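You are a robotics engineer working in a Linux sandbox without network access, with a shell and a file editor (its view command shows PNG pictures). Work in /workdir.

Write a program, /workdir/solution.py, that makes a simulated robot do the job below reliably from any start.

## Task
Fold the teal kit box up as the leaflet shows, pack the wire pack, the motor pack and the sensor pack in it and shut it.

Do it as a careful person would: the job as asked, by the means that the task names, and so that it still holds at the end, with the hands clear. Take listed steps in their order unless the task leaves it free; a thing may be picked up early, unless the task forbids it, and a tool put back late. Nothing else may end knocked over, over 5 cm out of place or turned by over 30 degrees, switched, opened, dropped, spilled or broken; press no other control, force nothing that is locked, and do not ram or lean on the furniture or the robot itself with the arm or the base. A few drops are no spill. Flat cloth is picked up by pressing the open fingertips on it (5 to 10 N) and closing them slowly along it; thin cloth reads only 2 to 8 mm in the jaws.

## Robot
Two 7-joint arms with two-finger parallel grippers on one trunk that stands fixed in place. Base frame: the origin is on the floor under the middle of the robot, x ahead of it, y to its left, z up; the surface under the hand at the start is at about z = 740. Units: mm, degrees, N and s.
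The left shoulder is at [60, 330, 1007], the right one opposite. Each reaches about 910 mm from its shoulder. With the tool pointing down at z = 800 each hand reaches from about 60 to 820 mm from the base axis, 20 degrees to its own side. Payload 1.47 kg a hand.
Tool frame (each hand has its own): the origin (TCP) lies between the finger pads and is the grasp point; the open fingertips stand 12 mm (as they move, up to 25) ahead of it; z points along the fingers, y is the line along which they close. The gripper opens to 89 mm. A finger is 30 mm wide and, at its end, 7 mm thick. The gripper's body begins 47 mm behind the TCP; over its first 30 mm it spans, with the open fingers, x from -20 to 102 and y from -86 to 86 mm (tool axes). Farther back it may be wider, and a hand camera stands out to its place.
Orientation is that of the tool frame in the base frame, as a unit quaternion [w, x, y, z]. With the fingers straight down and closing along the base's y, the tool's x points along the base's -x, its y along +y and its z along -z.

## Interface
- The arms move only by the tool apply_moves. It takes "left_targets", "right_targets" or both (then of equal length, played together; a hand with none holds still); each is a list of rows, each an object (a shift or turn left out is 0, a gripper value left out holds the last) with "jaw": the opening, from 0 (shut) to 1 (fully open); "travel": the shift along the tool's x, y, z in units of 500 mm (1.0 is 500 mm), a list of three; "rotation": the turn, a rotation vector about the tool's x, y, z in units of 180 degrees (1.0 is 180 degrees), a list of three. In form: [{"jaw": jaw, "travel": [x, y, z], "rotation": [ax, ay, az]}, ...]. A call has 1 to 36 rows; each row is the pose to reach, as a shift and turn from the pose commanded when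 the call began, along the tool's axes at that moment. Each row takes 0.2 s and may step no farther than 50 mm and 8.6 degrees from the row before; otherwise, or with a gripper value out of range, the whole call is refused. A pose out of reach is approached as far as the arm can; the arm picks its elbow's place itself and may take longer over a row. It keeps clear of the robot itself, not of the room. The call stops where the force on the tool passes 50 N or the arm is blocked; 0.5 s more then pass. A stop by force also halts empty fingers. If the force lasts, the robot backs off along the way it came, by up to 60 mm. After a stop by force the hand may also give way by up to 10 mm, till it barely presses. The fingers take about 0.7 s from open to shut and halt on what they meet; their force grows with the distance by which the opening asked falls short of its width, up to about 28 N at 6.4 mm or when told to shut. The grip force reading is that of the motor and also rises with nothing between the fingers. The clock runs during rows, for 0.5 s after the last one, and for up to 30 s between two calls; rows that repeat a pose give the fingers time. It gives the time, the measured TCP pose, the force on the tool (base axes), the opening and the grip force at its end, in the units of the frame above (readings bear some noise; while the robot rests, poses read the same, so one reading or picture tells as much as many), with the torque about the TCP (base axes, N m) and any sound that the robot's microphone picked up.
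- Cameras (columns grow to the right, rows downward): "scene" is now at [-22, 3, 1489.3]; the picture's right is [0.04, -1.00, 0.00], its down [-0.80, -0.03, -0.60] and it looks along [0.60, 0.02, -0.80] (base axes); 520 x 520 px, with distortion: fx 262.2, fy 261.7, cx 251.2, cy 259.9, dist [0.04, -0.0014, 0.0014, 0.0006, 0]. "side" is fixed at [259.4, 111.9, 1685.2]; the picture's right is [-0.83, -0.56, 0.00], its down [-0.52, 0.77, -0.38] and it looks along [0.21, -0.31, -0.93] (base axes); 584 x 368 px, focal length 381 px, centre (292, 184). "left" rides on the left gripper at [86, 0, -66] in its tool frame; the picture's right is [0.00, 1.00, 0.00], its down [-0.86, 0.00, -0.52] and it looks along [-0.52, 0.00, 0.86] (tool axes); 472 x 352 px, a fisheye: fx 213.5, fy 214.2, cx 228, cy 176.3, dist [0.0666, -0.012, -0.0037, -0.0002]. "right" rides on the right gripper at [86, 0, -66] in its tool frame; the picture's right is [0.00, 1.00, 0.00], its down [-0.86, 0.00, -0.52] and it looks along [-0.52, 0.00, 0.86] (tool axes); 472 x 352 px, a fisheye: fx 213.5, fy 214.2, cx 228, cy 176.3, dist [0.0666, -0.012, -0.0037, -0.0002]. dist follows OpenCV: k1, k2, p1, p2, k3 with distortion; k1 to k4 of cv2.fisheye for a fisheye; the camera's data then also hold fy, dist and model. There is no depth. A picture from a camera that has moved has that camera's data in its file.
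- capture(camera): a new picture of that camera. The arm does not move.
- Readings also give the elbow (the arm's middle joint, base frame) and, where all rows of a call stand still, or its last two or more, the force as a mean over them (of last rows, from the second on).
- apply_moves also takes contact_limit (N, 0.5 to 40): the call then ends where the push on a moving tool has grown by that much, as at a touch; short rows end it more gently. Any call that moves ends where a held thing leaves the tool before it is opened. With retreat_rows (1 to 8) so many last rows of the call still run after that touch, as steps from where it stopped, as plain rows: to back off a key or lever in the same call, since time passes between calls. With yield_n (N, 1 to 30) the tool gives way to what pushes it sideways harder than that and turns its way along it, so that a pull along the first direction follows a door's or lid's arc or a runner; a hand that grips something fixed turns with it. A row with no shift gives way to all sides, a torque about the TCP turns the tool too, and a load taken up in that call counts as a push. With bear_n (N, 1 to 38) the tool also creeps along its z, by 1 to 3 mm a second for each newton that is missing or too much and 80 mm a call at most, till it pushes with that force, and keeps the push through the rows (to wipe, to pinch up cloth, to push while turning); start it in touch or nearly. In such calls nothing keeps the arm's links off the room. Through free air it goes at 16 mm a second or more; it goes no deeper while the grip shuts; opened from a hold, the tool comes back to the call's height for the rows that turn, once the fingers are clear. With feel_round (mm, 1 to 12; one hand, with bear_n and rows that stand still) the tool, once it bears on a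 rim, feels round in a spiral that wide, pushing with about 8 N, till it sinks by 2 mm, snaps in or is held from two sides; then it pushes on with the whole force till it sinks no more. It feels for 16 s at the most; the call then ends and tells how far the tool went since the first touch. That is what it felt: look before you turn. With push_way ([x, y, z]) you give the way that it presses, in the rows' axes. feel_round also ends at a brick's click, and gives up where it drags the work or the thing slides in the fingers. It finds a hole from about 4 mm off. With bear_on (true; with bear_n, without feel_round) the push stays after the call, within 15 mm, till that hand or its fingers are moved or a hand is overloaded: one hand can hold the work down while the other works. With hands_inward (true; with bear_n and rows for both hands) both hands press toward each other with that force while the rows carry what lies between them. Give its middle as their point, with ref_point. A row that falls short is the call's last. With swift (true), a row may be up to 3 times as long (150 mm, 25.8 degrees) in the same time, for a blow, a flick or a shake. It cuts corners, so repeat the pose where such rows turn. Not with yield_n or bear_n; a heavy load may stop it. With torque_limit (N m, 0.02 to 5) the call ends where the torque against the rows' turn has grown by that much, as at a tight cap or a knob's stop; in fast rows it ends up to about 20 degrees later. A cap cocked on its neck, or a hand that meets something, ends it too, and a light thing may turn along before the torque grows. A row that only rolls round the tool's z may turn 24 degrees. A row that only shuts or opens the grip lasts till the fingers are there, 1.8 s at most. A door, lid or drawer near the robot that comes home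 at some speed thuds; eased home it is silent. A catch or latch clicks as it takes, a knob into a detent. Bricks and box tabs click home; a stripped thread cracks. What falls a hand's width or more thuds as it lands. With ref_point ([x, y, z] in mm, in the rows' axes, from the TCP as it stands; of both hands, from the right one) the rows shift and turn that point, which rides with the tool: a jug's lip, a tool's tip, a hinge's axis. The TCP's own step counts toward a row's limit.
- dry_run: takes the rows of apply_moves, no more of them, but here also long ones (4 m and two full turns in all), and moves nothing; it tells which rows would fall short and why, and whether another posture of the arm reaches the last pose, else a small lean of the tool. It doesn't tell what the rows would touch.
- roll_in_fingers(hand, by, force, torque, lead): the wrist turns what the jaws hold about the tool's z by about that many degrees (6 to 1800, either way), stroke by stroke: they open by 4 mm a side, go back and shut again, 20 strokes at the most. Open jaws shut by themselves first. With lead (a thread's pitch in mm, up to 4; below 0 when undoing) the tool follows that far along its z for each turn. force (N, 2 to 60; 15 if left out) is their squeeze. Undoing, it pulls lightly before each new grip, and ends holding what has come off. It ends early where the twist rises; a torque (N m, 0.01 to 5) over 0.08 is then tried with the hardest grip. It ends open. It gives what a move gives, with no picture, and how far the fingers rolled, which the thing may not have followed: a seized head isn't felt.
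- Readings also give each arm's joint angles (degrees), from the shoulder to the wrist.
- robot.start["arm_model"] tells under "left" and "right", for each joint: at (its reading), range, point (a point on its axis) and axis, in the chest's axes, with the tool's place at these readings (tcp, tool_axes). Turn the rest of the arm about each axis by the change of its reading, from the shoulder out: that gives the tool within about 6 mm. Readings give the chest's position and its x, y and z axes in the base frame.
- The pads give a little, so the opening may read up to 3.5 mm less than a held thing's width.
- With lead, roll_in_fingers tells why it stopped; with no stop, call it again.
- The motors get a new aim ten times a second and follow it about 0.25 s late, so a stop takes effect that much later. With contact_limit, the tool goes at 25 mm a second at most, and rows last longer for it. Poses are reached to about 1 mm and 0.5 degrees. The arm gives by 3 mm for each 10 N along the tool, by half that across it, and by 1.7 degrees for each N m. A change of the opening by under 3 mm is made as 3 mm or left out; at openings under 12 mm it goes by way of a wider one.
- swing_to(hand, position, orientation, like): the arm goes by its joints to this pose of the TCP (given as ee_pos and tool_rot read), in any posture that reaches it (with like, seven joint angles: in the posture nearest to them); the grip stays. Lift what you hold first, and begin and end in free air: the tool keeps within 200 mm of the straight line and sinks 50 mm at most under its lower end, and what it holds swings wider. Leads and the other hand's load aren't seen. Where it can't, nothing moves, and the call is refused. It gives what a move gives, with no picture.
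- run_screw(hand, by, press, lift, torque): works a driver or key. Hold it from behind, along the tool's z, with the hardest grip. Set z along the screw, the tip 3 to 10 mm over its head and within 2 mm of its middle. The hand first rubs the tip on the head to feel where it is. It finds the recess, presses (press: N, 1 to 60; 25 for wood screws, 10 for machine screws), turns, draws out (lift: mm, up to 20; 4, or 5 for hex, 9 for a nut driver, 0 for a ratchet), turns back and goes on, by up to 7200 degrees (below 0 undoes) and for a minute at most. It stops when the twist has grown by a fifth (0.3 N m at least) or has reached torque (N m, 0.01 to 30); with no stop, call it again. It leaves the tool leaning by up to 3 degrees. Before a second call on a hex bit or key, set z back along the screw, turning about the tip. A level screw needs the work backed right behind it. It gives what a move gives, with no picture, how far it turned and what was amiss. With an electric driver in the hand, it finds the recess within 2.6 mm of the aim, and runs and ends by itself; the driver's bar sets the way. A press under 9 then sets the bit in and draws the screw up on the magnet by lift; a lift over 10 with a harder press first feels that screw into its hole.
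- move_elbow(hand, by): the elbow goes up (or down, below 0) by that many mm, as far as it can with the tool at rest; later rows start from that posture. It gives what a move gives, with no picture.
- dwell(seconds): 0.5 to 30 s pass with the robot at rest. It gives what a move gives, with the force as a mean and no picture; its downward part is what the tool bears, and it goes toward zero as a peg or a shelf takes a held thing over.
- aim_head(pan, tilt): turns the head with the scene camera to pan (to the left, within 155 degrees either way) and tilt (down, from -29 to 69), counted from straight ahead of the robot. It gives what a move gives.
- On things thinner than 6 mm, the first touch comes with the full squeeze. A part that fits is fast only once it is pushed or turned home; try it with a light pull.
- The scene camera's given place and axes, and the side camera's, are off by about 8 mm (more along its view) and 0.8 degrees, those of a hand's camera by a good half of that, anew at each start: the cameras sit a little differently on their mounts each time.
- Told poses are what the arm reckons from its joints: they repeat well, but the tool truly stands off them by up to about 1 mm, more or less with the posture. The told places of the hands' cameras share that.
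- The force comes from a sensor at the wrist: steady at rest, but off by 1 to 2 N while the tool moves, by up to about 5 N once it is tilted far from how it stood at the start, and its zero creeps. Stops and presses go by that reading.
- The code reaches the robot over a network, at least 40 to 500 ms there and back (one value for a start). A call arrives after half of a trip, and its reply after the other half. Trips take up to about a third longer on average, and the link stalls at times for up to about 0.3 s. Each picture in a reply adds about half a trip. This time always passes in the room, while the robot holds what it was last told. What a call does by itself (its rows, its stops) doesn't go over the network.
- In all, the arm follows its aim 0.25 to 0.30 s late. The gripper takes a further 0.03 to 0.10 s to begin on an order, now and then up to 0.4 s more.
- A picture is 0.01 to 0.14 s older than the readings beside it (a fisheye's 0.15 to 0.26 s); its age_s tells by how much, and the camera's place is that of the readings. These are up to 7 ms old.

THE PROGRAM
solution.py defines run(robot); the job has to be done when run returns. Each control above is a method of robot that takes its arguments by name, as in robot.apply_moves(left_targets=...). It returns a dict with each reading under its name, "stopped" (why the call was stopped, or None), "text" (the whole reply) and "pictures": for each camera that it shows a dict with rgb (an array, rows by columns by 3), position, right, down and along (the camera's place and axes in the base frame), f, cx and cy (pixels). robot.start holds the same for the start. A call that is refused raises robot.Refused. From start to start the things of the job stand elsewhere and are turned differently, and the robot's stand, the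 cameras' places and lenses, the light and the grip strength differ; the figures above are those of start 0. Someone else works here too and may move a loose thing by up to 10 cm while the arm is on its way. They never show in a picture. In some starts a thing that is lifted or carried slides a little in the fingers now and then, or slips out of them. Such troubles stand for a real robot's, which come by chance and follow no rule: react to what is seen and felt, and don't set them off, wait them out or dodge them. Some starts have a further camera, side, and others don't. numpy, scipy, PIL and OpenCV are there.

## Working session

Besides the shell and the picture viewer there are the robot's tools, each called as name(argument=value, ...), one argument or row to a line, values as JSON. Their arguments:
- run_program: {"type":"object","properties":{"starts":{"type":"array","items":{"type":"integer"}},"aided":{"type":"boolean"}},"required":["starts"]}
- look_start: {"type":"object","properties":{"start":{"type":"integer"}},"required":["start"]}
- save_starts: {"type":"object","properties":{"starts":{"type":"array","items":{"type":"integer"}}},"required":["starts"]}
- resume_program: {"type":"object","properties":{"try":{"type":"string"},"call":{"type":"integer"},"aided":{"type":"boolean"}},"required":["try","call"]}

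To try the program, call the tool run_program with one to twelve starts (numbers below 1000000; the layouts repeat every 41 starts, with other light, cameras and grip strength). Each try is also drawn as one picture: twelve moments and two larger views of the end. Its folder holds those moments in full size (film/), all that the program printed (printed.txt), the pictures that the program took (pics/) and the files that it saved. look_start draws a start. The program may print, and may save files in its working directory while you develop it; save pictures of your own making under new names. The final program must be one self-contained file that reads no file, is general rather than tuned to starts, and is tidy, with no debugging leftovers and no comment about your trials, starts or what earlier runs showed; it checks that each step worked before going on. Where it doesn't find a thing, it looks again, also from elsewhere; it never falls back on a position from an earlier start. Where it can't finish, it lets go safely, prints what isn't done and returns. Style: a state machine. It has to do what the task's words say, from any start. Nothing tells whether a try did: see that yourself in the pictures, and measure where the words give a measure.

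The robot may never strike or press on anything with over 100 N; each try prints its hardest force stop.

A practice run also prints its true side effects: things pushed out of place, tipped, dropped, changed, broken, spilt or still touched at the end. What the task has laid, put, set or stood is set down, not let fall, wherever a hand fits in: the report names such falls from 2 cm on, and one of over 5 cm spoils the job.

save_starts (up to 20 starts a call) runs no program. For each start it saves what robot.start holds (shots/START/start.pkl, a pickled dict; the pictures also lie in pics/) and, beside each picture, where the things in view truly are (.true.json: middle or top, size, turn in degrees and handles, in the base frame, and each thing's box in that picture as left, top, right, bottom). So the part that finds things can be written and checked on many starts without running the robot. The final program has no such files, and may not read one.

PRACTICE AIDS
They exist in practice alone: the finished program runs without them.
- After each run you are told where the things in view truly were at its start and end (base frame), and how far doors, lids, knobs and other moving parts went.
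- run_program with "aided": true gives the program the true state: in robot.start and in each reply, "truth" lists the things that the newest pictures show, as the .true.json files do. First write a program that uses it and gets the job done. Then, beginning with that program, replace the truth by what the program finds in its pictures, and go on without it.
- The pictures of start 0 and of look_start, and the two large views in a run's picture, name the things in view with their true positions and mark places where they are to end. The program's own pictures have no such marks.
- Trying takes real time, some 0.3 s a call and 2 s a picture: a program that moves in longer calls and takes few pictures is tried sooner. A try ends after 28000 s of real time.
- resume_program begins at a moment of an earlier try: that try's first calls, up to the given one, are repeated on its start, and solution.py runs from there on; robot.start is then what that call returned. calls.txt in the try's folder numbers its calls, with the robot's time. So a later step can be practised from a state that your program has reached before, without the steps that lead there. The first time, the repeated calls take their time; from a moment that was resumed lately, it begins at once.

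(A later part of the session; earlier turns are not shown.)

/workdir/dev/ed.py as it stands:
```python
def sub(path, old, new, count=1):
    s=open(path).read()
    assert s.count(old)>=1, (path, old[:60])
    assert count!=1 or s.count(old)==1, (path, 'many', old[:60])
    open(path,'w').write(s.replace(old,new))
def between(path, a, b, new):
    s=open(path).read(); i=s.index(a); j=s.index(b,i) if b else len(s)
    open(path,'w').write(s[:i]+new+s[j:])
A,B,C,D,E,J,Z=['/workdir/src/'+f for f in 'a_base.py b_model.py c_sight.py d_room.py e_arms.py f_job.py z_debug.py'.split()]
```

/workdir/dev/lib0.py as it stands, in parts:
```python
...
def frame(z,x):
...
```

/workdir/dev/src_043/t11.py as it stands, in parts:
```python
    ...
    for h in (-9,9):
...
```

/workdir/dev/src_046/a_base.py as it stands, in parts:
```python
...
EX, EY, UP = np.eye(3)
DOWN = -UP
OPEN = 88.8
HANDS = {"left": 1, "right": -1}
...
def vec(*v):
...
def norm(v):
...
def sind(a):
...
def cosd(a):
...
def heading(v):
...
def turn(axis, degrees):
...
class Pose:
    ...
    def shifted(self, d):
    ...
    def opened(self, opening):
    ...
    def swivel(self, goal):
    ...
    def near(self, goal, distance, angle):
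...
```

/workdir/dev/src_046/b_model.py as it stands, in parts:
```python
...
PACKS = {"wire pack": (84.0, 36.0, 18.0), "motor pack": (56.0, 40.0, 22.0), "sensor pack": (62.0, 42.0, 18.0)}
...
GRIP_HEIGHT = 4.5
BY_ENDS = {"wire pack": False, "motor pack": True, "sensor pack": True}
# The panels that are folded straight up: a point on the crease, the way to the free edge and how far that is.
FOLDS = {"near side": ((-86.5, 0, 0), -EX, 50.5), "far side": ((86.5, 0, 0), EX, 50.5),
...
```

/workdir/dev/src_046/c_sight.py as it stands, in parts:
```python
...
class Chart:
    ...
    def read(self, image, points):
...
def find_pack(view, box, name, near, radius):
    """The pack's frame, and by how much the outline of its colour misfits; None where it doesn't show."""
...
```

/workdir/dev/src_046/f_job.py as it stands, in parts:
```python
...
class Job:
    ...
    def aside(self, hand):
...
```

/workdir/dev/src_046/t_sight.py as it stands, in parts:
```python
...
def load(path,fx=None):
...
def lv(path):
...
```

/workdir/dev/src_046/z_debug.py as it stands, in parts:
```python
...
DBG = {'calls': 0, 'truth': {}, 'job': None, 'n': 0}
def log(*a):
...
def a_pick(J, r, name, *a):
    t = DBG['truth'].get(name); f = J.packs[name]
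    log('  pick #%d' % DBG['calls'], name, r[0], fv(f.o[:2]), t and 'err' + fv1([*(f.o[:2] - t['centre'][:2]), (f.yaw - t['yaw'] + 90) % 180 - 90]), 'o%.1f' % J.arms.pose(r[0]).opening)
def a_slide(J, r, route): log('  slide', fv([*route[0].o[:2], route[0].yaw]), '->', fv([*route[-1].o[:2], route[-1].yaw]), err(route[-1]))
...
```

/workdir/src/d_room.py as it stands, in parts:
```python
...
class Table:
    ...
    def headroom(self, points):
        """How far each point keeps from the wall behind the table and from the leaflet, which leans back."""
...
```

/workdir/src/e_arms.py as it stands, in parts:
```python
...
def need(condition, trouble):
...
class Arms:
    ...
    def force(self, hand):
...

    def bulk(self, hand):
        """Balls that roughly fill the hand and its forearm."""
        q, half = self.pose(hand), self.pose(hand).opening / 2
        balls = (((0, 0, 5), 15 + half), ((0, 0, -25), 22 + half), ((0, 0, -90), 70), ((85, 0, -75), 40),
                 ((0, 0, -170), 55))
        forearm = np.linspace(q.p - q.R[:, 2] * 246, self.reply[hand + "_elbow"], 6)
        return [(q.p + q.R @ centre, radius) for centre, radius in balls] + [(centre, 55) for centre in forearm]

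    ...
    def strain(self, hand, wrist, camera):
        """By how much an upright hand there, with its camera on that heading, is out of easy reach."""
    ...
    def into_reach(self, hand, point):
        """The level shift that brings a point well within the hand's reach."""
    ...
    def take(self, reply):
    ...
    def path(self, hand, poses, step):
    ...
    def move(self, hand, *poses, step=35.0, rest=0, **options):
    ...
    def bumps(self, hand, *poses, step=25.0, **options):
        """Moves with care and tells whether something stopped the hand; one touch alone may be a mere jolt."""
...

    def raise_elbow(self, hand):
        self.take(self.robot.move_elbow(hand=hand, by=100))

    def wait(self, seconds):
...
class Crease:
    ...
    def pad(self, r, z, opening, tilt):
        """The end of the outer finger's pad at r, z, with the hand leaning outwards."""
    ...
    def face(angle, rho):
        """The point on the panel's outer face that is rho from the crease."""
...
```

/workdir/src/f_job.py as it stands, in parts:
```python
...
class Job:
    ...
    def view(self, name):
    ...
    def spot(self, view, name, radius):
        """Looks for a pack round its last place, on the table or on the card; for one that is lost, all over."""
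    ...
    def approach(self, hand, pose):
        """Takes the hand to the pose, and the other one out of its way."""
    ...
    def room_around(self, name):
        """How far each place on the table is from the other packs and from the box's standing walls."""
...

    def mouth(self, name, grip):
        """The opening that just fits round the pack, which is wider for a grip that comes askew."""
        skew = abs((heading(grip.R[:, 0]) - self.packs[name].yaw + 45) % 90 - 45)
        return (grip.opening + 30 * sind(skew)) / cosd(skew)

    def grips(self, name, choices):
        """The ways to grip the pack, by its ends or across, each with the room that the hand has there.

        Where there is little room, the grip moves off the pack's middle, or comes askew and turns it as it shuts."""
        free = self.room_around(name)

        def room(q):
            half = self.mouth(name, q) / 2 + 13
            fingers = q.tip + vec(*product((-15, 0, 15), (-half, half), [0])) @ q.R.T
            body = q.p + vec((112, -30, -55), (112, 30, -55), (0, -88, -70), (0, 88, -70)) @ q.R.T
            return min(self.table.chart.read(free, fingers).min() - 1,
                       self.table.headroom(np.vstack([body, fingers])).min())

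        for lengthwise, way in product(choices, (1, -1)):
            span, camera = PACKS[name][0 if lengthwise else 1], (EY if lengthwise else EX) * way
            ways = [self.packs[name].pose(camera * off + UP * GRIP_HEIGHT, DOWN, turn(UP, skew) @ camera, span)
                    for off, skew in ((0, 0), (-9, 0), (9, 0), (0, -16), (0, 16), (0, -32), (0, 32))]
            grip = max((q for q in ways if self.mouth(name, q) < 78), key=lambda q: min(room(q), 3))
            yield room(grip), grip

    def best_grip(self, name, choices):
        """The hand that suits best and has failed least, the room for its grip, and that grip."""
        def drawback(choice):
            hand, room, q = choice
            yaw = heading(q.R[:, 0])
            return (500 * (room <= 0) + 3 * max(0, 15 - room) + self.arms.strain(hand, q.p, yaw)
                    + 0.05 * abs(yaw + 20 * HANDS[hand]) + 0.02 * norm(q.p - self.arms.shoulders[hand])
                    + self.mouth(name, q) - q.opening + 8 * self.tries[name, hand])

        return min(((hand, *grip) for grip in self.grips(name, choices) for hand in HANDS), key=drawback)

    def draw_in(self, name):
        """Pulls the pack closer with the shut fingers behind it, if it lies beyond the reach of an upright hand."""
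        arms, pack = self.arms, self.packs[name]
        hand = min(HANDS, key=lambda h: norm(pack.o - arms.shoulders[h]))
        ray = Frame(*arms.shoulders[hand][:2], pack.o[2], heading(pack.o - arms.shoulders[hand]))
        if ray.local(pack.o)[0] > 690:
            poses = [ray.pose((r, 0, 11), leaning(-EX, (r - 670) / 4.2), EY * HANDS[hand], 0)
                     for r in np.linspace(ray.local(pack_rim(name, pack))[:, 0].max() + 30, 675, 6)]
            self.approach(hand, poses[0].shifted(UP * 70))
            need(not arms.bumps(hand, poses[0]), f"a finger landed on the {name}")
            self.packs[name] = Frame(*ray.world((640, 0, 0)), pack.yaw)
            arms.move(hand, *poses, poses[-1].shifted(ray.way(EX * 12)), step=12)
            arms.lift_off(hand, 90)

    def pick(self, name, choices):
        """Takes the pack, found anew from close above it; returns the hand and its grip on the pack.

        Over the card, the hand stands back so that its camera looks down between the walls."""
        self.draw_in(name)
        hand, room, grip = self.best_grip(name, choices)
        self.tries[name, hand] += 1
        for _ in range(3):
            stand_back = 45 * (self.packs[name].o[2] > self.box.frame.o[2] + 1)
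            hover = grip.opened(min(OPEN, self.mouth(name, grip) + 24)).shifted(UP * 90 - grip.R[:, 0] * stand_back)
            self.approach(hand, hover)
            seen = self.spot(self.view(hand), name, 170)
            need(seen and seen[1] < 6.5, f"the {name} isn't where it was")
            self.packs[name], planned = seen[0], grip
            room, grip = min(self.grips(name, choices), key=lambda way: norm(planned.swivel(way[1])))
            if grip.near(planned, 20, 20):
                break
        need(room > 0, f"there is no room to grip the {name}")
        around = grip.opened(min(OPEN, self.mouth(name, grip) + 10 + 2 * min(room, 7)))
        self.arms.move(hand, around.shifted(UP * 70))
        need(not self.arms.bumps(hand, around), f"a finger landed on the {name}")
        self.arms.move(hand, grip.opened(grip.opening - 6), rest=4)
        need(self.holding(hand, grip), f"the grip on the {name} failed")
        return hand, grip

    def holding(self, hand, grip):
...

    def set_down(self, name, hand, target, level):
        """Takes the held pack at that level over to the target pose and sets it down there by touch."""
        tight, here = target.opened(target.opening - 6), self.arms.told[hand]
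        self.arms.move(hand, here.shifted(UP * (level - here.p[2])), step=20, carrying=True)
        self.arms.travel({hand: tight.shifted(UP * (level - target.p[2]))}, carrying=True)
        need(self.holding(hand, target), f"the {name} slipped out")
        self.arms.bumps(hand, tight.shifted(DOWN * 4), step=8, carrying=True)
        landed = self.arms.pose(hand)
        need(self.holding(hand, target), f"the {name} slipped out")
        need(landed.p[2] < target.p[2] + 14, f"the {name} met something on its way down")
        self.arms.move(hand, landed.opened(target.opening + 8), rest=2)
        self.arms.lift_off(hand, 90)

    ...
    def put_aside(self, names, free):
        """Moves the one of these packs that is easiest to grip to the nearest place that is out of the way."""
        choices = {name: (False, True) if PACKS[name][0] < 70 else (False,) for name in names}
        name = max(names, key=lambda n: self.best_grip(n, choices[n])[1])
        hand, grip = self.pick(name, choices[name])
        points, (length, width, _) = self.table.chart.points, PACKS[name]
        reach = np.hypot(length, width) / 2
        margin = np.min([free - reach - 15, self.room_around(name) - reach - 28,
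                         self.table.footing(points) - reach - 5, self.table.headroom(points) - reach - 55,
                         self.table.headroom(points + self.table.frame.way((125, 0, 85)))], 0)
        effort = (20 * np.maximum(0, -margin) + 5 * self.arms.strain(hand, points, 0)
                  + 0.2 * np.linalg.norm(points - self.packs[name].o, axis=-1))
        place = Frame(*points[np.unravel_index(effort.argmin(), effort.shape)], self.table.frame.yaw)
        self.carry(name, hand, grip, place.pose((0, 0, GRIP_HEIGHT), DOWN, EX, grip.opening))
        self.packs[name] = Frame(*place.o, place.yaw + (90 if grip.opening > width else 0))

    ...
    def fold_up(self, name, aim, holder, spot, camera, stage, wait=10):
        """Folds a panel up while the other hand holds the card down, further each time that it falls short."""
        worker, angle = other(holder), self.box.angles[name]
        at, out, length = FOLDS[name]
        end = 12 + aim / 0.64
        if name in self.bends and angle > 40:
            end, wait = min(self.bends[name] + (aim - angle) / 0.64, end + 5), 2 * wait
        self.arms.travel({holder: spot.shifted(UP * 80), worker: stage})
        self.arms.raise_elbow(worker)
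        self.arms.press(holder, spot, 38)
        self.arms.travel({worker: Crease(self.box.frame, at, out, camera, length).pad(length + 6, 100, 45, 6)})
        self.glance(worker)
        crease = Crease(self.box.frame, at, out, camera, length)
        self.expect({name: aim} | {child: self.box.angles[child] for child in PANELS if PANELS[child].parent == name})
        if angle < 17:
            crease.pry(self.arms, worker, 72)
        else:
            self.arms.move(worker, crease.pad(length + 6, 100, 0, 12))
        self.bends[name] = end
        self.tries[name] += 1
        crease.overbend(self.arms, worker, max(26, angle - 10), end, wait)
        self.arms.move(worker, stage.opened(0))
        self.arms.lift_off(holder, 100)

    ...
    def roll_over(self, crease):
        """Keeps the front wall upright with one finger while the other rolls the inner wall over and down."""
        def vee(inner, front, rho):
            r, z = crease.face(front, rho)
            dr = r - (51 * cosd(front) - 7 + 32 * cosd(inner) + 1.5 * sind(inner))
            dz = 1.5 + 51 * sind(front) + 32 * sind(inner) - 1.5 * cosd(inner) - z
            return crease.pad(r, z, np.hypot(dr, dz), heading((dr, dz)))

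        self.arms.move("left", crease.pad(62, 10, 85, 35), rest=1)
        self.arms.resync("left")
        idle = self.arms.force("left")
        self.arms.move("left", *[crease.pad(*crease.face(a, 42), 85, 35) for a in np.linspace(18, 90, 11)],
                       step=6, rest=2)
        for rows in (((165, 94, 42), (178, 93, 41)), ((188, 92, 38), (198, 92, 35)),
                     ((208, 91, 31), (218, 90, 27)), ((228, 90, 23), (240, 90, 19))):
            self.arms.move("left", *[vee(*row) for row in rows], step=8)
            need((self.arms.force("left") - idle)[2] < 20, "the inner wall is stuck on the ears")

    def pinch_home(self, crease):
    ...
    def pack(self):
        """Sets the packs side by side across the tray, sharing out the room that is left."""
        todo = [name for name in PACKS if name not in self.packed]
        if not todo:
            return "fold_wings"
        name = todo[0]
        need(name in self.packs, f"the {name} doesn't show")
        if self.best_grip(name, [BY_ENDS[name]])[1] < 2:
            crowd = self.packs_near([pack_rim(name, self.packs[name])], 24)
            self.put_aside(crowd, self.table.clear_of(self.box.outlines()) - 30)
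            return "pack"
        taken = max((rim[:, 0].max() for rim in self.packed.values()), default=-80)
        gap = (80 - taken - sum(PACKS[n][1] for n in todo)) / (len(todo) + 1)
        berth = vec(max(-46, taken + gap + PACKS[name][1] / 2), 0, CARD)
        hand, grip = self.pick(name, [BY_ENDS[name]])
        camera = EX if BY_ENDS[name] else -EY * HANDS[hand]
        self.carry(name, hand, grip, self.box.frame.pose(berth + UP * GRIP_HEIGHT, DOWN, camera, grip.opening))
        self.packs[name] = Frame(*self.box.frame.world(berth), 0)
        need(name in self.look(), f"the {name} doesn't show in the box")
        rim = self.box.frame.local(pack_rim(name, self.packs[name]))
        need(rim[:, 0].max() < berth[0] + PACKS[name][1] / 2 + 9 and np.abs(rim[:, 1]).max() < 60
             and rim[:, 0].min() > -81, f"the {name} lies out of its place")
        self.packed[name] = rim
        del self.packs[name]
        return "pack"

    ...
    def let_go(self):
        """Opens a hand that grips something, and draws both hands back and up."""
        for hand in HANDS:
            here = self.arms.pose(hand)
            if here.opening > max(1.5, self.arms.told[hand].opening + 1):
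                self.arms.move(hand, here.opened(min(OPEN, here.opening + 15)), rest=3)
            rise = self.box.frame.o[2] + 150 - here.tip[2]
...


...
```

View /workdir/v/a.png

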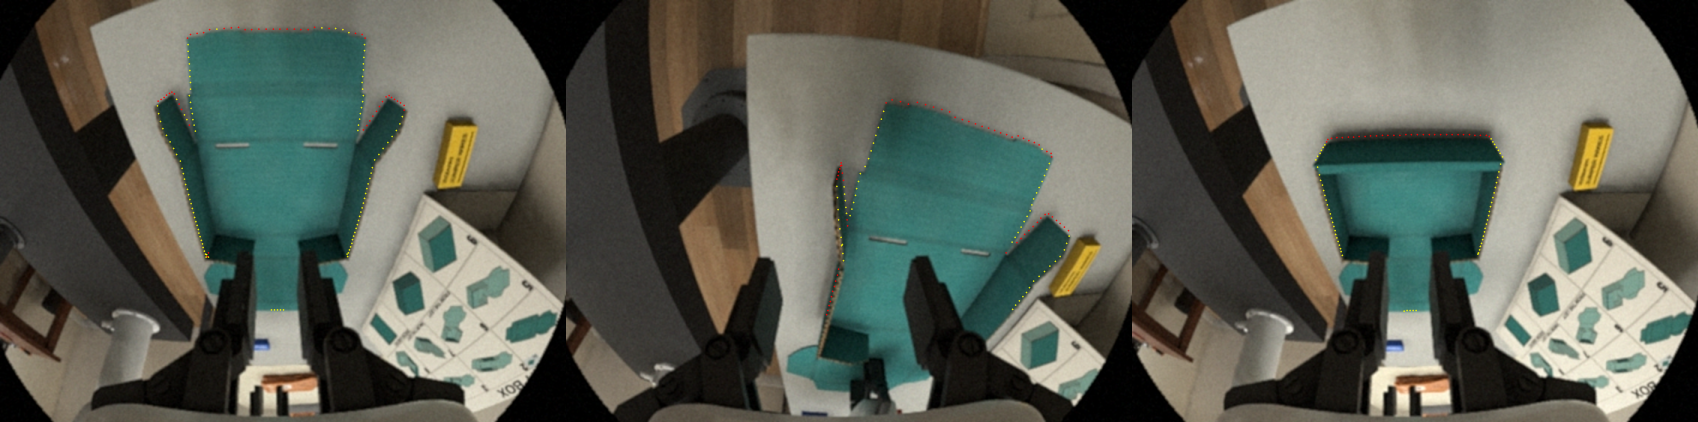

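```bash
cd /workdir && python3 - <<'E'
import pickle,numpy as np,cv2
ims=[pickle.load(open('/workdir/runs/%s/v%04d.pkl'%a,'rb')) for a in (('048_start28',261),('048_start28',273),('048_start40',292),('048_start40',308))]
for d in ims: print(d['name'],d['hand'][0].round(),np.degrees(np.arctan2(d['hand'][1][1,0],d['hand'][1][0,0])).round(),d['hand'][2], [(t['centre'],t['yaw']) for n,t in d['truth'].items() if n in('wire pack','sensor pack')])
a=np.vstack([np.hstack([d['picture']['rgb'] for d in ims[:2]]),np.hstack([d['picture']['rgb'] for d in ims[2:]])])
cv2.imwrite('/workdir/v/a.png',a[...,::-1])
E
python3 src/t11.py 048_start28 wire 261 273 >/dev/null; cp v/a.png v/b.png;  python3 src/t11.py 048_start28 wire 261 273; python3 - <<'E'
import pickle,numpy as np,cv2
ims=[pickle.load(open('/workdir/runs/%s/v%04d.pkl'%a,'rb')) for a in (('048_start28',261),('048_start40',292))]
cv2.imwrite('/workdir/v/a.png',np.hstack([d['picture']['rgb'] for d in ims])[...,::-1])
E
```

```text
left [618. 205. 858.] 49.0 70.4 [([620.0, 204.0, 749.0], -146.0), ([523.0, 220.0, 749.0], 54.0)]
left [630. 214. 857.] 37.0 59.5 [([620.0, 204.0, 749.0], -146.0), ([523.0, 220.0, 749.0], 54.0)]
left [654.  95. 855.] -10.0 88.8 [([375.0, -72.0, 752.0], 90.0), ([651.0, 95.0, 749.0], -116.0)]
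left [651.  99. 856.] -8.0 88.8 [([375.0, -72.0, 752.0], 90.0), ([651.0, 95.0, 749.0], -115.0)]
261 left true in box [212.74 275.19   9.27] -146.0 0 eye [270.45 347.21 184.37] None
273 left true in box [212.7  275.34   9.27] -146.0 0 eye [295.2  341.72 183.36] (array([-18.25, -11.34]), np.float64(12.5))
```

View /workdir/v/a.png

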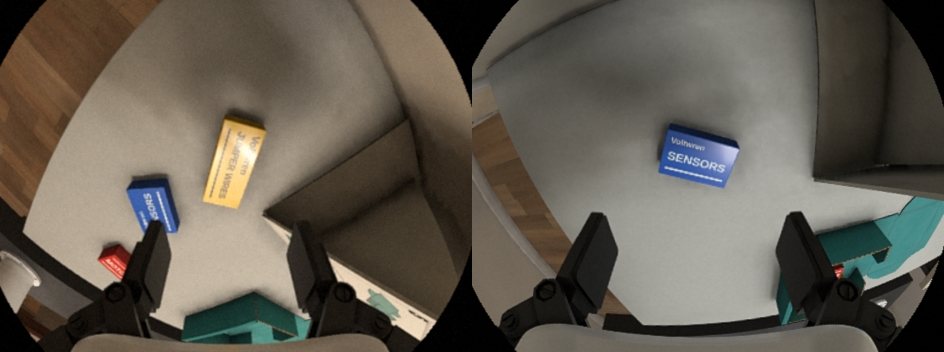

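```bash
cd /workdir && ./T 048_start38 210 250 'FW|WT|IW|NFE|FFE' b | cut -c1-130; python3 - <<'E'
exec(open('/workdir/src/t_sight.py').read())
v,box,D=lv('/workdir/runs/048_start28/v0261.pkl')
for y in range(118,210,10): print(y,[tuple(v.rgb[y,int(x+ (118-y)*0.25)].astype(int).tolist()) for x in (220,232,246,260,275)])
E
```

```text
#210 R(-1 -40 3) F(-5 0 22) o0 e12 b(-1 0 0) WT=85 IW=1 NFE=82 FFE=81
#211 R(-1 -40 3) F(-3 0 34) o0 e12 b(-1 0 0) WT=85 IW=1 NFE=82 FFE=81
#213 L(1 99 21) F(0 1 0) o86 e10 b(0 -1 1) WT=85 IW=1 NFE=82 FFE=81
#214 L(2 97 17) F(0 0 1) o86 e10 b(0 -1 1) WT=85 IW=1 NFE=82 FFE=81
#215 L(2 97 16) F(1 0 2) o86 e10 b(0 -1 1) WT=85 IW=1 NFE=82 FFE=81
#216 L(1 91 17) F(0 2 2) o86 e10 b(0 -1 1) WT=85 IW=1 NFE=82 FFE=81
#217 L(1 86 18) F(0 0 0) o86 e10 b(0 -1 1) WT=85 IW=1 NFE=82 FFE=81
#218 L(2 83 17) F(0 2 0) o86 e10 b(0 -1 1) WT=85 IW=1 NFE=82 FFE=81
#219 L(2 83 17) F(-1 5 0) o86 e10 b(0 -1 1) WT=85 IW=1 NFE=82 FFE=81
#220 L(1 82 17) F(-1 8 0) o87 e10 b(0 -1 0) WT=87 IW=1 NFE=82 FFE=81
#221 L(1 82 17) F(-1 10 1) o88 e10 b(0 -1 0) WT=90 IW=1 NFE=82 FFE=81
#222 L(1 81 24) F(-1 9 0) o87 e10 b(0 -1 0) FW=7 WT=90 IW=1 NFE=82 FFE=81
#223 L(2 79 32) F(1 9 0) o87 e9 b(0 -2 1) FW=16 WT=90 IW=1 NFE=82 FFE=81
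#224 L(1 76 38) F(0 9 0) o87 e9 b(0 -2 1) FW=24 WT=90 IW=1 NFE=82 FFE=81
#225 L(2 72 45) F(-1 10 3) o88 e9 b(0 -2 1) FW=32 WT=90 IW=1 NFE=82 FFE=81
#226 L(1 68 51) F(-1 10 4) o88 e9 b(0 -2 0) FW=41 WT=90 IW=1 NFE=82 FFE=82
#227 L(1 61 57) F(-1 9 6) o88 e9 b(0 -2 0) FW=50 WT=90 IW=1 NFE=84 FFE=84
#228 L(1 75 41) F(-2 9 5) o88 e9 b(0 -2 0) FW=27 WT=90 IW=1 NFE=82 FFE=81
#229 L(0 106 46) F(0 0 0) o85 e9 b(0 -2 0) FW=22 WT=85 IW=1 NFE=82 FFE=81
#230 L(1 101 35) F(0 1 0) o86 e21 b(0 -2 0) FW=22 WT=85 IW=1 NFE=82 FFE=81
#231 L(0 42 69) F(0 4 1) o86 e17 b(0 -2 0) FW=83 WT=77 IW=1 NFE=95 FFE=95
#232 L(0 56 50) F(0 5 0) o58 e8 b(0 -2 0) FW=76 WT=84 IW=4 NFE=88 FFE=88
#233 L(0 55 47) F(-2 4 8) o57 e7 b(0 -2 0) FW=77 WT=88 IW=5 NFE=90 FFE=90
#234 L(1 56 44) F(-4 4 16) o57 e7 b(0 -2 0) FW=75 WT=93 IW=5 NFE=88 FFE=88
#235 L(0 57 38) F(-4 -1 17) o57 e7 b(1 -2 0) FW=73 WT=96 IW=10 NFE=89 FFE=89
#236 L(1 60 31) F(-5 5 10) o50 e5 b(1 -2 0) FW=79 WT=38 IW=88 NFE=89 FFE=89
#237 L(1 60 31) F(-4 2 12) o50 e5 b(1 -2 0) FW=79 WT=33 IW=94 NFE=89 FFE=89
#238 L(1 61 31) F(0 -5 9) o50 e5 b(1 -2 0) FW=79 WT=31 IW=95 NFE=89 FFE=89
#239 L(1 61 31) F(2 -8 8) o50 e5 b(1 -2 0) FW=79 WT=30 IW=96 NFE=89 FFE=89
#240 L(1 60 32) F(3 -9 8) o50 e5 b(1 -2 0) FW=78 WT=30 IW=95 NFE=89 FFE=89
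#241 L(1 61 32) F(2 -9 7) o50 e5 b(1 -2 0) FW=77 WT=30 IW=94 NFE=89 FFE=89
#242 L(1 61 33) F(3 -10 7) o50 e5 b(1 -2 0) FW=76 WT=30 IW=94 NFE=89 FFE=89
#243 L(1 63 31) F(-5 9 20) o49 e5 b(1 -2 0) FW=78 WT=22 IW=103 NFE=89 FFE=89
#244 L(1 63 30) F(-1 3 10) o49 e5 b(1 -2 0) FW=78 WT=22 IW=102 NFE=89 FFE=89
#245 L(1 63 30) F(2 -5 8) o49 e5 b(1 -2 0) FW=77 WT=22 IW=102 NFE=89 FFE=89
#246 L(1 63 31) F(2 -6 6) o49 e5 b(1 -2 0) FW=76 WT=22 IW=101 NFE=89 FFE=89
#247 L(1 63 31) F(2 -6 8) o49 e5 b(1 -1 0) FW=74 WT=22 IW=100 NFE=89 FFE=89
#248 L(1 64 32) F(2 -5 8) o49 e5 b(1 -1 0) FW=73 WT=22 IW=100 NFE=89 FFE=89
#249 L(1 65 29) F(0 -1 6) o50 e4 b(1 -2 0) FW=75 WT=24 IW=99 NFE=89 FFE=89
#250 L(1 65 29) F(2 0 10) o50 e4 b(2 -2 0) FW=75 WT=25 IW=98 NFE=89 FFE=89
118 [(95, 88, 86), (64, 48, 8), (41, 35, 25), (70, 67, 64), (120, 116, 114)]
128 [(102, 100, 97), (194, 170, 127), (214, 185, 119), (141, 116, 52), (128, 122, 120)]
138 [(106, 103, 98), (166, 151, 127), (211, 203, 194), (178, 165, 142), (137, 134, 133)]
148 [(124, 119, 115), (184, 171, 147), (239, 239, 235), (232, 232, 223), (140, 139, 138)]
158 [(127, 124, 119), (222, 211, 186), (210, 201, 183), (255, 273, 284), (145, 144, 141)]
168 [(135, 132, 131), (228, 217, 186), (216, 204, 176), (234, 225, 192), (148, 146, 142)]
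178 [(131, 124, 119), (247, 235, 184), (235, 219, 169), (255, 233, 172), (155, 156, 156)]
188 [(157, 155, 152), (232, 213, 159), (245, 227, 170), (255, 235, 166), (157, 158, 155)]
198 [(174, 173, 172), (252, 227, 148), (252, 225, 152), (241, 221, 162), (175, 174, 173)]
208 [(181, 182, 181), (177, 177, 176), (169, 166, 165), (205, 191, 164), (180, 180, 177)]
```

```bash
cd /workdir && python3 - <<'E'
import glob,re,os
for d in sorted(glob.glob('runs/04[468]_*')):
    L=[l for l in open(d+'/trace.txt') if ' lock_front L(' in l and ' R(' not in l]
    out=[]
    for i,l in enumerate(L):
        m=re.search(r'L\((\S+) (\S+) (\S+)\) F\((\S+) (\S+) (\S+)\) o(\d+)',l); 
        if i and int(m[7])<70 and int(re.search(r' o(\d+)',L[i-1])[1])>80:
            s=''
            for l2 in L[i-1:i+5]:
                m=re.search(r'L\((\S+) (\S+) (\S+)\) F\((\S+) (\S+) (\S+)\) o(\d+)',l2); a=dict(re.findall(r'([A-Z]+)=(-?\d+)',l2))
                s+=' %s/%s/%s f%s|'%(a.get('FW'),a.get('WT'),a.get('IW',0),m[6])
            b=re.search(r'b\((.*?)\)',L[i]); a=dict(re.findall(r'([A-Z]+)=(-?\d+)',L[i]))
            print(os.path.basename(d)[1:].replace('_start',':'),s,'b',b and b[1],a.get('NS'),a.get('FS'))
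E
```

```text
44:10  86/75/4 f0| 91/82/6 f2| 91/96/7 f3| 91/99/16 f3| 90/98/46 f1| 90/99/57 f1| b 1 -1 0 88 88
44:11  85/78/3 f2| 91/84/4 f1| 90/97/7 f3| 90/98/20 f1| 90/99/43 f3| 90/99/57 f2| b 0 -1 1 88 88
44:12  85/84/1 f0| 90/86/2 f1| 90/97/5 f1| 90/99/16 f2| 90/99/47 f-0| 90/98/52 f11| b 0 -1 0 89 89
44:14  84/77/4 f1| 91/83/5 f1| 90/97/8 f3| 90/99/17 f4| 90/99/43 f1| 90/99/58 f3| b 1 -1 0 88 88
44:15  84/75/5 f2| 91/81/8 f1| 89/97/8 f2| 89/98/22 f6| 90/98/43 f1| 90/98/52 f11| b 0 -2 0 88 88
44:17  85/79/1 f0| 91/85/3 f1| 90/98/4 f3| 90/99/20 f6| 90/99/44 f2| 90/99/56 f4| b 1 -1 0 88 88
44:6  83/78/3 f0| 89/85/4 f2| 88/97/8 f2| 88/98/21 f3| 88/98/49 f5| 89/98/60 f3| b -1 -3 0 88 89
46:18  87/74/1 f-2| 91/81/5 f0| 91/87/8 f9| 91/90/12 f18| 91/89/17 f30| 50/102/6 f0| b 0 -0 0 88 88
46:18  87/81/5 f-1| 91/83/5 f-0| 91/95/7 f2| 91/99/17 f7| 90/99/37 f8| 90/99/46 f0| b 0 -1 -0 88 89
46:20  84/78/3 f1| 91/84/4 f1| 90/97/7 f2| 90/98/20 f6| 90/98/43 f1| 90/98/57 f4| b 0 -1 0 88 89
46:21  87/75/6 f-1| 91/78/8 f1| 91/90/9 f3| 90/98/13 f2| 90/99/41 f-0| 90/99/50 f8| b -1 -0 -0 87 88
46:23  85/75/0 f0| 91/82/4 f2| 90/98/6 f3| 90/99/19 f6| 90/99/41 f1| 90/99/51 f9| b -0 -2 0 88 88
46:24  84/79/1 f0| 89/86/2 f1| 90/97/6 f2| 90/98/22 f4| 90/98/42 f1| 90/98/57 f2| b -0 -1 1 88 89
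46:25  87/74/6 f-1| 84/88/7 f0| 84/92/17 f6| 86/89/36 f3| 89/98/53 f5| 89/98/62 f6| b 0 -5 0 89 89
46:26  83/76/5 f1| 90/83/6 f1| 89/97/9 f1| 89/98/23 f5| 88/98/46 f1| 89/98/55 f9| b 1 -2 0 88 88
46:27  86/74/6 f-3| 91/80/8 f-1| 90/92/9 f2| 90/98/17 f1| 90/99/44 f5| 90/99/51 f12| b 1 -0 1 88 88
46:28  84/76/1 f-0| 89/85/3 f1| 88/97/7 f3| 88/98/22 f5| 88/98/42 f1| 89/98/56 f10| b 1 -3 0 88 88
46:3  86/75/4 f-1| 91/81/7 f3| 90/97/7 f0| 90/99/24 f6| 90/99/44 f3| 90/99/58 f4| b 1 -1 1 88 88
46:9  86/74/4 f-0| 91/80/8 f1| 90/96/7 f2| 90/99/20 f6| 90/98/40 f1| 90/98/51 f9| b 2 -2 0 87 87
48:0  88/76/1 f-1| 91/83/5 f0| 90/96/4 f3| 90/98/15 f1| 90/99/42 f2| 90/99/52 f8| b 1 -1 -0 88 88
48:28  83/76/4 f1| 89/84/6 f0| 89/97/8 f3| 89/98/23 f4| 89/98/47 f4| 89/98/58 f3| b -0 -2 0 88 88
48:29  86/75/4 f-2| 91/80/7 f2| 90/97/7 f2| 90/99/20 f1| 90/99/41 f1| 90/99/52 f7| b 1 -1 1 88 88
48:30  84/79/1 f1| 90/87/2 f2| 89/98/8 f2| 89/98/23 f5| 90/98/45 f5| 90/98/55 f9| b 1 -2 0 89 89
48:31  85/73/4 f0| 88/82/6 f1| 89/97/8 f2| 89/98/20 f4| 89/98/43 f2| 89/98/59 f3| b -1 -3 1 87 88
48:33  86/76/1 f-0| 91/76/8 f3| 91/88/7 f8| 91/92/20 f11| 90/98/40 f1| 90/99/54 f8| b 1 -1 0 86 86
48:35  86/74/6 f1| 91/79/9 f2| 90/96/9 f2| 89/98/22 f5| 90/98/42 f8| 90/98/52 f10| b -0 -0 -0 87 87
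48:37  85/83/1 f0| 90/86/2 f-1| 90/97/5 f3| 90/98/17 f3| 90/98/44 f2| 90/98/52 f11| b -1 -1 1 89 89
48:38  83/77/1 f1| 76/84/4 f0| 77/88/5 f8| 75/93/5 f16| 73/96/10 f17| 79/38/88 f10| b 0 -2 0 85 85
48:38  85/52/54 f1| 87/52/54 f-0| 86/59/55 f3| 87/68/66 f1| 88/71/83 f2| 88/77/84 f1| b 1 -2 1 86 86
48:39  88/75/0 f-1| 91/84/4 f2| 91/97/5 f3| 91/99/18 f8| 90/99/39 f-0| 90/99/51 f9| b 1 -1 -0 88 88
48:4  84/75/4 f1| 89/83/5 f3| 89/97/8 f3| 89/98/18 f5| 90/98/45 f7| 90/98/54 f6| b -0 -2 0 88 88
48:40  86/72/3 f-1| 91/80/6 f1| 90/97/6 f1| 90/99/19 f6| 90/98/41 f1| 90/99/51 f9| b 2 -2 -0 87 87
```

```bash
cd /workdir && for s in 38 39 4; do grep ' lock_front L(' runs/048_start$s/trace.txt | grep -v ' R(' | awk '{split($0,a," o"); o=a[2]+0; if(p>80&&o<70&&!d){d=1; print pl; n=4} if(n>0){print; n--} p=o; pl=$0}' | cut -c1-150; done; sed -n 229,236p runs/048_start38/calls.txt; ls runs/048_start38/film
```

```text
#231 lock_front L(0 42 69) F(-0 4 1) o86 e17 | b(0 -2 0) FW=83 WT=77 IW=1 NS=84 NBE=82 NFE=95 FS=83 FBE=83 FFE=95
#232 lock_front L(0 56 50) F(-0 5 0) o58 e8 | b(0 -2 0) FW=76 WT=84 IW=4 NS=85 NBE=82 NFE=88 FS=85 FBE=83 FFE=88
#233 lock_front L(0 55 47) F(-2 4 8) o57 e7 | b(0 -2 0) FW=77 WT=88 IW=5 NS=87 NBE=82 NFE=90 FS=87 FBE=83 FFE=90
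#234 lock_front L(1 56 44) F(-4 4 16) o57 e7 | b(0 -2 0) FW=75 WT=93 IW=5 NS=88 NBE=82 NFE=88 FS=88 FBE=83 FFE=88
#235 lock_front L(0 57 38) F(-4 -1 17) o57 e7 | b(1 -2 0) FW=73 WT=96 IW=10 NS=90 NBE=82 NFE=89 FS=90 FBE=83 FFE=89
#228 lock_front L(-0 39 67) F(3 4 -1) o86 e18 | b(0 0 0) FW=88 WT=75 NS=83 NBE=81 NFE=103 FS=85 FBE=82 FFE=98
#229 lock_front L(-1 52 49) F(1 4 2) o41 e8 | b(1 -1 -0) FW=91 WT=84 IW=4 NS=88 NBE=81 NFE=102 FS=88 FBE=82 FFE=103
#230 lock_front L(-0 52 42) F(0 3 3) o40 e8 | b(1 -1 -0) FW=91 WT=97 IW=5 NS=91 NBE=81 NFE=96 FS=91 FBE=82 FFE=94
#231 lock_front L(-0 55 35) F(-1 1 8) o36 e8 | b(1 -1 -0) FW=91 WT=99 IW=18 NS=92 NBE=81 NFE=94 FS=91 FBE=82 FFE=93
#232 lock_front L(1 59 28) F(1 0 -0) o27 e8 | b(1 -2 -0) FW=90 WT=99 IW=39 NS=92 NBE=81 NFE=92 FS=91 FBE=82 FFE=92
#228 lock_front L(1 42 70) F(-0 3 1) o86 e6 | b(-0 -2 0) FW=84 WT=75 IW=4 NS=84 NBE=81 NFE=96 FS=85 FBE=80 FFE=93
#229 lock_front L(1 53 50) F(-0 3 3) o44 e4 | b(-0 -2 0) FW=89 WT=83 IW=5 NS=88 NBE=81 NFE=98 FS=88 FBE=80 FFE=95
#230 lock_front L(1 54 41) F(-1 1 3) o41 e5 | b(0 -2 0) FW=89 WT=97 IW=8 NS=90 NBE=81 NFE=90 FS=90 FBE=80 FFE=90
#231 lock_front L(2 57 37) F(-2 1 5) o34 e5 | b(0 -2 0) FW=89 WT=98 IW=18 NS=90 NBE=81 NFE=90 FS=90 FBE=80 FFE=90
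#233 lock_front L(3 60 26) F(0 -2 7) o26 e5 | b(0 -2 0) FW=90 WT=98 IW=45 NS=90 NBE=81 NFE=90 FS=90 FBE=80 FFE=90
229 528.1 s apply_moves
230 530.5 s apply_moves
231 534.6 s apply_moves
232 536.2 s apply_moves
233 537.4 s apply_moves
234 538.6 s apply_moves
235 539.9 s apply_moves
236 542.2 s apply_moves
00_0s.png
01_35s.png
02_90s.png
03_139s.png
04_196s.png
05_318s.png
06_449s.png
07_691s.png
08_811s.png
09_909s.png
10_1128s.png
11_1315s.png
```

```bash
cd /workdir && python3 - <<'E'
exec(open('dev/ed.py').read())
sub(B,'''BY_ENDS = {"wire pack": False, "motor pack": True, "sensor pack": True}
''','''# The hand's turn against a pack: for packing it (0 grips it across, 90 by its ends), and for putting it aside.
PACKING_TURNS = {"wire pack": 0, "motor pack": 90, "sensor pack": 90}
ANY_TURN = (0, 90, -16, 16, -32, 32)
''')
between(J,'    def mouth(self, name, grip):','    def draw_in(self, name):','''    def mouth(self, name, grip):
        """The opening that just fits round the pack, which is wider for a grip that comes askew."""
        skew = abs((heading(grip.R[:, 0]) - self.packs[name].yaw + 45) % 90 - 45)
        return (grip.opening + 30 * sind(skew)) / cosd(skew)

    def grips(self, name, turns):
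        """The ways to grip the pack, each with the room that the hand has; a tight grip moves off the middle."""
        free = self.room_around(name)

        def room(q):
            half = self.mouth(name, q) / 2 + 13
            fingers = q.tip + vec(*product((-15, 0, 15), (-half, half), [0])) @ q.R.T
            body = q.p + vec((112, -30, -55), (112, 30, -55), (0, -88, -70), (0, 88, -70)) @ q.R.T
            return min(self.table.chart.read(free, fingers).min() - 1,
                       self.table.headroom(np.vstack([body, fingers])).min())

        for angle, way in product(turns, (1, -1)):
            span, camera = PACKS[name][0 if angle == 90 else 1], turn(UP, angle) @ EX * way
            if span < OPEN - 15:
                grip = max((self.packs[name].pose(camera * off + UP * GRIP_HEIGHT, DOWN, camera, span)
                            for off in ((0,) if angle % 90 else (0, -9, 9))), key=lambda q: min(room(q), 3))
                yield room(grip), grip

    def best_grip(self, name, turns):
        """The hand that suits best and has failed least, the room for its grip, and that grip."""
        def drawback(choice):
            hand, room, q = choice
            yaw = heading(q.R[:, 0])
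            return (500 * (room <= 0) + 3 * max(0, 15 - room) + self.arms.strain(hand, q.p, yaw)
                    + 0.05 * abs(yaw + 20 * HANDS[hand]) + 0.02 * norm(q.p - self.arms.shoulders[hand])
                    + 4 * (self.mouth(name, q) - q.opening) + 8 * self.tries[name, hand])

        return min(((hand, *grip) for grip in self.grips(name, turns) for hand in HANDS), key=drawback)

''')
between(J,'    def pick(self, name, choices):','    def set_down(','''    def sight(self, name, hand, grip):
        """Finds the pack anew from close above the grip, and from other places if it doesn't show well there.

        Over the card, the hand stands back so that its camera looks down between the walls."""
        stand_back = 45 * (self.packs[name].o[2] > self.box.frame.o[2] + 1)
        hover = grip.opened(min(OPEN, grip.opening + 30)).shifted(UP * 90 - grip.R[:, 0] * stand_back)
        others = [hover.shifted(self.table.frame.way((-back, 0, back / 4))) for back in (50, 100)]
        found, misfit = None, 6.5
        for pose in (hover, *[q.shifted(self.arms.into_reach(hand, q.p)) for q in others]):
            self.approach(hand, pose)
            if (seen := self.spot(self.view(hand), name, 170)) and seen[1] < misfit:
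                found, misfit = seen
            if misfit < 3.5:
                break
        need(found, f"the {name} isn't where it was")
        self.packs[name] = found

    def pick(self, name, turns):
        """Takes the pack; returns the hand and its grip on the pack."""
        self.draw_in(name)
        hand, room, grip = self.best_grip(name, turns)
        self.tries[name, hand] += 1
        for _ in range(3):
            self.sight(name, hand, planned := grip)
            room, grip = min(self.grips(name, turns), key=lambda way: norm(planned.swivel(way[1])))
            if grip.near(planned, 20, 20):
                break
        need(room > 0, f"there is no room to grip the {name}")
        mouth = self.mouth(name, grip)
        around = grip.opened(min(OPEN, mouth + 10 + 2 * min(room, 7)))
        self.approach(hand, around.shifted(UP * 70))
        need(not self.arms.bumps(hand, around), f"a finger landed on the {name}")
        self.arms.move(hand, grip.opened(grip.opening - 6), rest=4)
        need(self.arms.holding(hand) and self.arms.pose(hand).opening < mouth + 3, f"the grip on the {name} failed")
        return hand, grip

''')
s=open(J).read()
s=s.replace('self.holding(hand, target)','self.arms.holding(hand)').replace('self.holding(hand, grip)','self.arms.holding(hand)')
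open(J,'w').write(s)
sub(J,'landed.opened(target.opening + 8)','landed.opened(landed.opening + 8.5)')
sub(E,'''    def bulk(self, hand):''','''    def holding(self, hand):
        return self.pose(hand).opening > self.told[hand].opening + 1.5

    def bulk(self, hand):''')
sub(J,'''            if here.opening > max(1.5, self.arms.told[hand].opening + 1):''','''            if self.arms.holding(hand):''')
sub(J,'''        choices = {name: (False, True) if PACKS[name][0] < 70 else (False,) for name in names}
        name = max(names, key=lambda n: self.best_grip(n, choices[n])[1])
        hand, grip = self.pick(name, choices[name])
''','''        name = max(names, key=lambda n: self.best_grip(n, ANY_TURN)[1])
        hand, grip = self.pick(name, ANY_TURN)
''')
sub(J,'self.best_grip(name, [BY_ENDS[name]])','self.best_grip(name, [PACKING_TURNS[name]])')
sub(J,'self.pick(name, [BY_ENDS[name]])','self.pick(name, [PACKING_TURNS[name]])')
sub(J,'EX if BY_ENDS[name] else','EX if PACKING_TURNS[name] else')
sub(J,'''        self.arms.raise_elbow(worker)
''','''        self.arms.raise_elbows()
''')
sub(E,'''    def raise_elbow(self, hand):
        self.take(self.robot.move_elbow(hand=hand, by=100))
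''','''    def raise_elbows(self):
        for hand in HANDS:
            self.take(self.robot.move_elbow(hand=hand, by=100))
''')
sub(J,'''                       step=6, rest=2)
        for rows in (''','''                       step=6, rest=2)
        self.arms.move("left", crease.pad(*crease.face(92, 42), 56, 35), step=2.5, rest=2)
        for rows in (''')
sub(J,'''            self.arms.move("left", *[vee(*row) for row in rows], step=8)
            need((self.arms.force("left") - idle)[2] < 20, "the inner wall is stuck on the ears")
''','''            self.arms.move("left", *[vee(*row) for row in rows], step=4)
            need((self.arms.force("left") - idle)[2] < 20 and self.arms.pose("left").opening < vee(*rows[-1]).opening + 10,
                 "the inner wall is stuck on the ears")
''')
sub(Z,"log('  pick #%d' % DBG['calls'], name,","log('  pick #%d' % DBG['calls'], name,")
E
grep -n "choices\|BY_ENDS" src/[a-f]_*.py | cut -c1-120
python3 - <<'E'
exec(open('/workdir/src/t_sight.py').read())
import re,glob
# misfit of the hover views just before each pick
E=[]
for d in sorted(glob.glob('/workdir/runs/04[68]_*')):
    vs=sorted(int(f[-8:-4]) for f in glob.glob(d+'/v*.pkl'))
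    for l in open(d+'/log.txt'):
        m=re.match(r'  pick #(\d+) (\w+ pack)',l)
        if m:
            n=max(x for x in vs if x<int(m[1])); v,box,D=lv(d+'/v%04d.pkl'%n); t=D['truth'][m[2]]
            s=find_pack(v,box,m[2],vec(*t['centre'][:2],box.frame.o[2]),170)
            if s: E.append((round(s[1],1),round(norm(s[0].o[:2]-t['centre'][:2]),1)))
E.sort(); print(len(E),[tuple(map(float,e)) for e in E[::8]],[tuple(map(float,e)) for e in E[-10:]])
E
```

```text
src/d_room.py:105:        choices = []
src/d_room.py:109:            choices.append((costs[i] + detour[i] + 0.3 * abs(yaw - table.frame.yaw), costs[i], Frame(*
src/d_room.py:110:        _, cost, frame = min(choices, key=lambda choice: choice[0])
src/f_job.py:94:    def easiest(self, choices):
src/f_job.py:101:        return min(choices, key=effort)
106 [(0.5, 0.1), (0.7, 0.3), (0.7, 1.0), (0.7, 2.7), (0.8, 0.9), (0.8, 1.8), (0.9, 0.8), (0.9, 1.2), (0.9, 1.8), (1.0, 0.5), (1.0, 1.3), (1.1, 0.0), (1.1, 1.2), (1.2, 1.3)] [(1.1, 1.2), (1.1, 1.2), (1.1, 1.6), (1.1, 1.7), (1.1, 1.7), (1.1, 1.8), (1.1, 2.0), (1.2, 1.3), (1.2, 1.3), (1.2, 1.4)]
```

```bash
cd /workdir && sed -i 's/if misfit < 3.5:/if misfit < 2.5:/' src/f_job.py && ./build.py && python3 -m pyflakes solution.py 2>/dev/null | head
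```

```text
1826 lines
```

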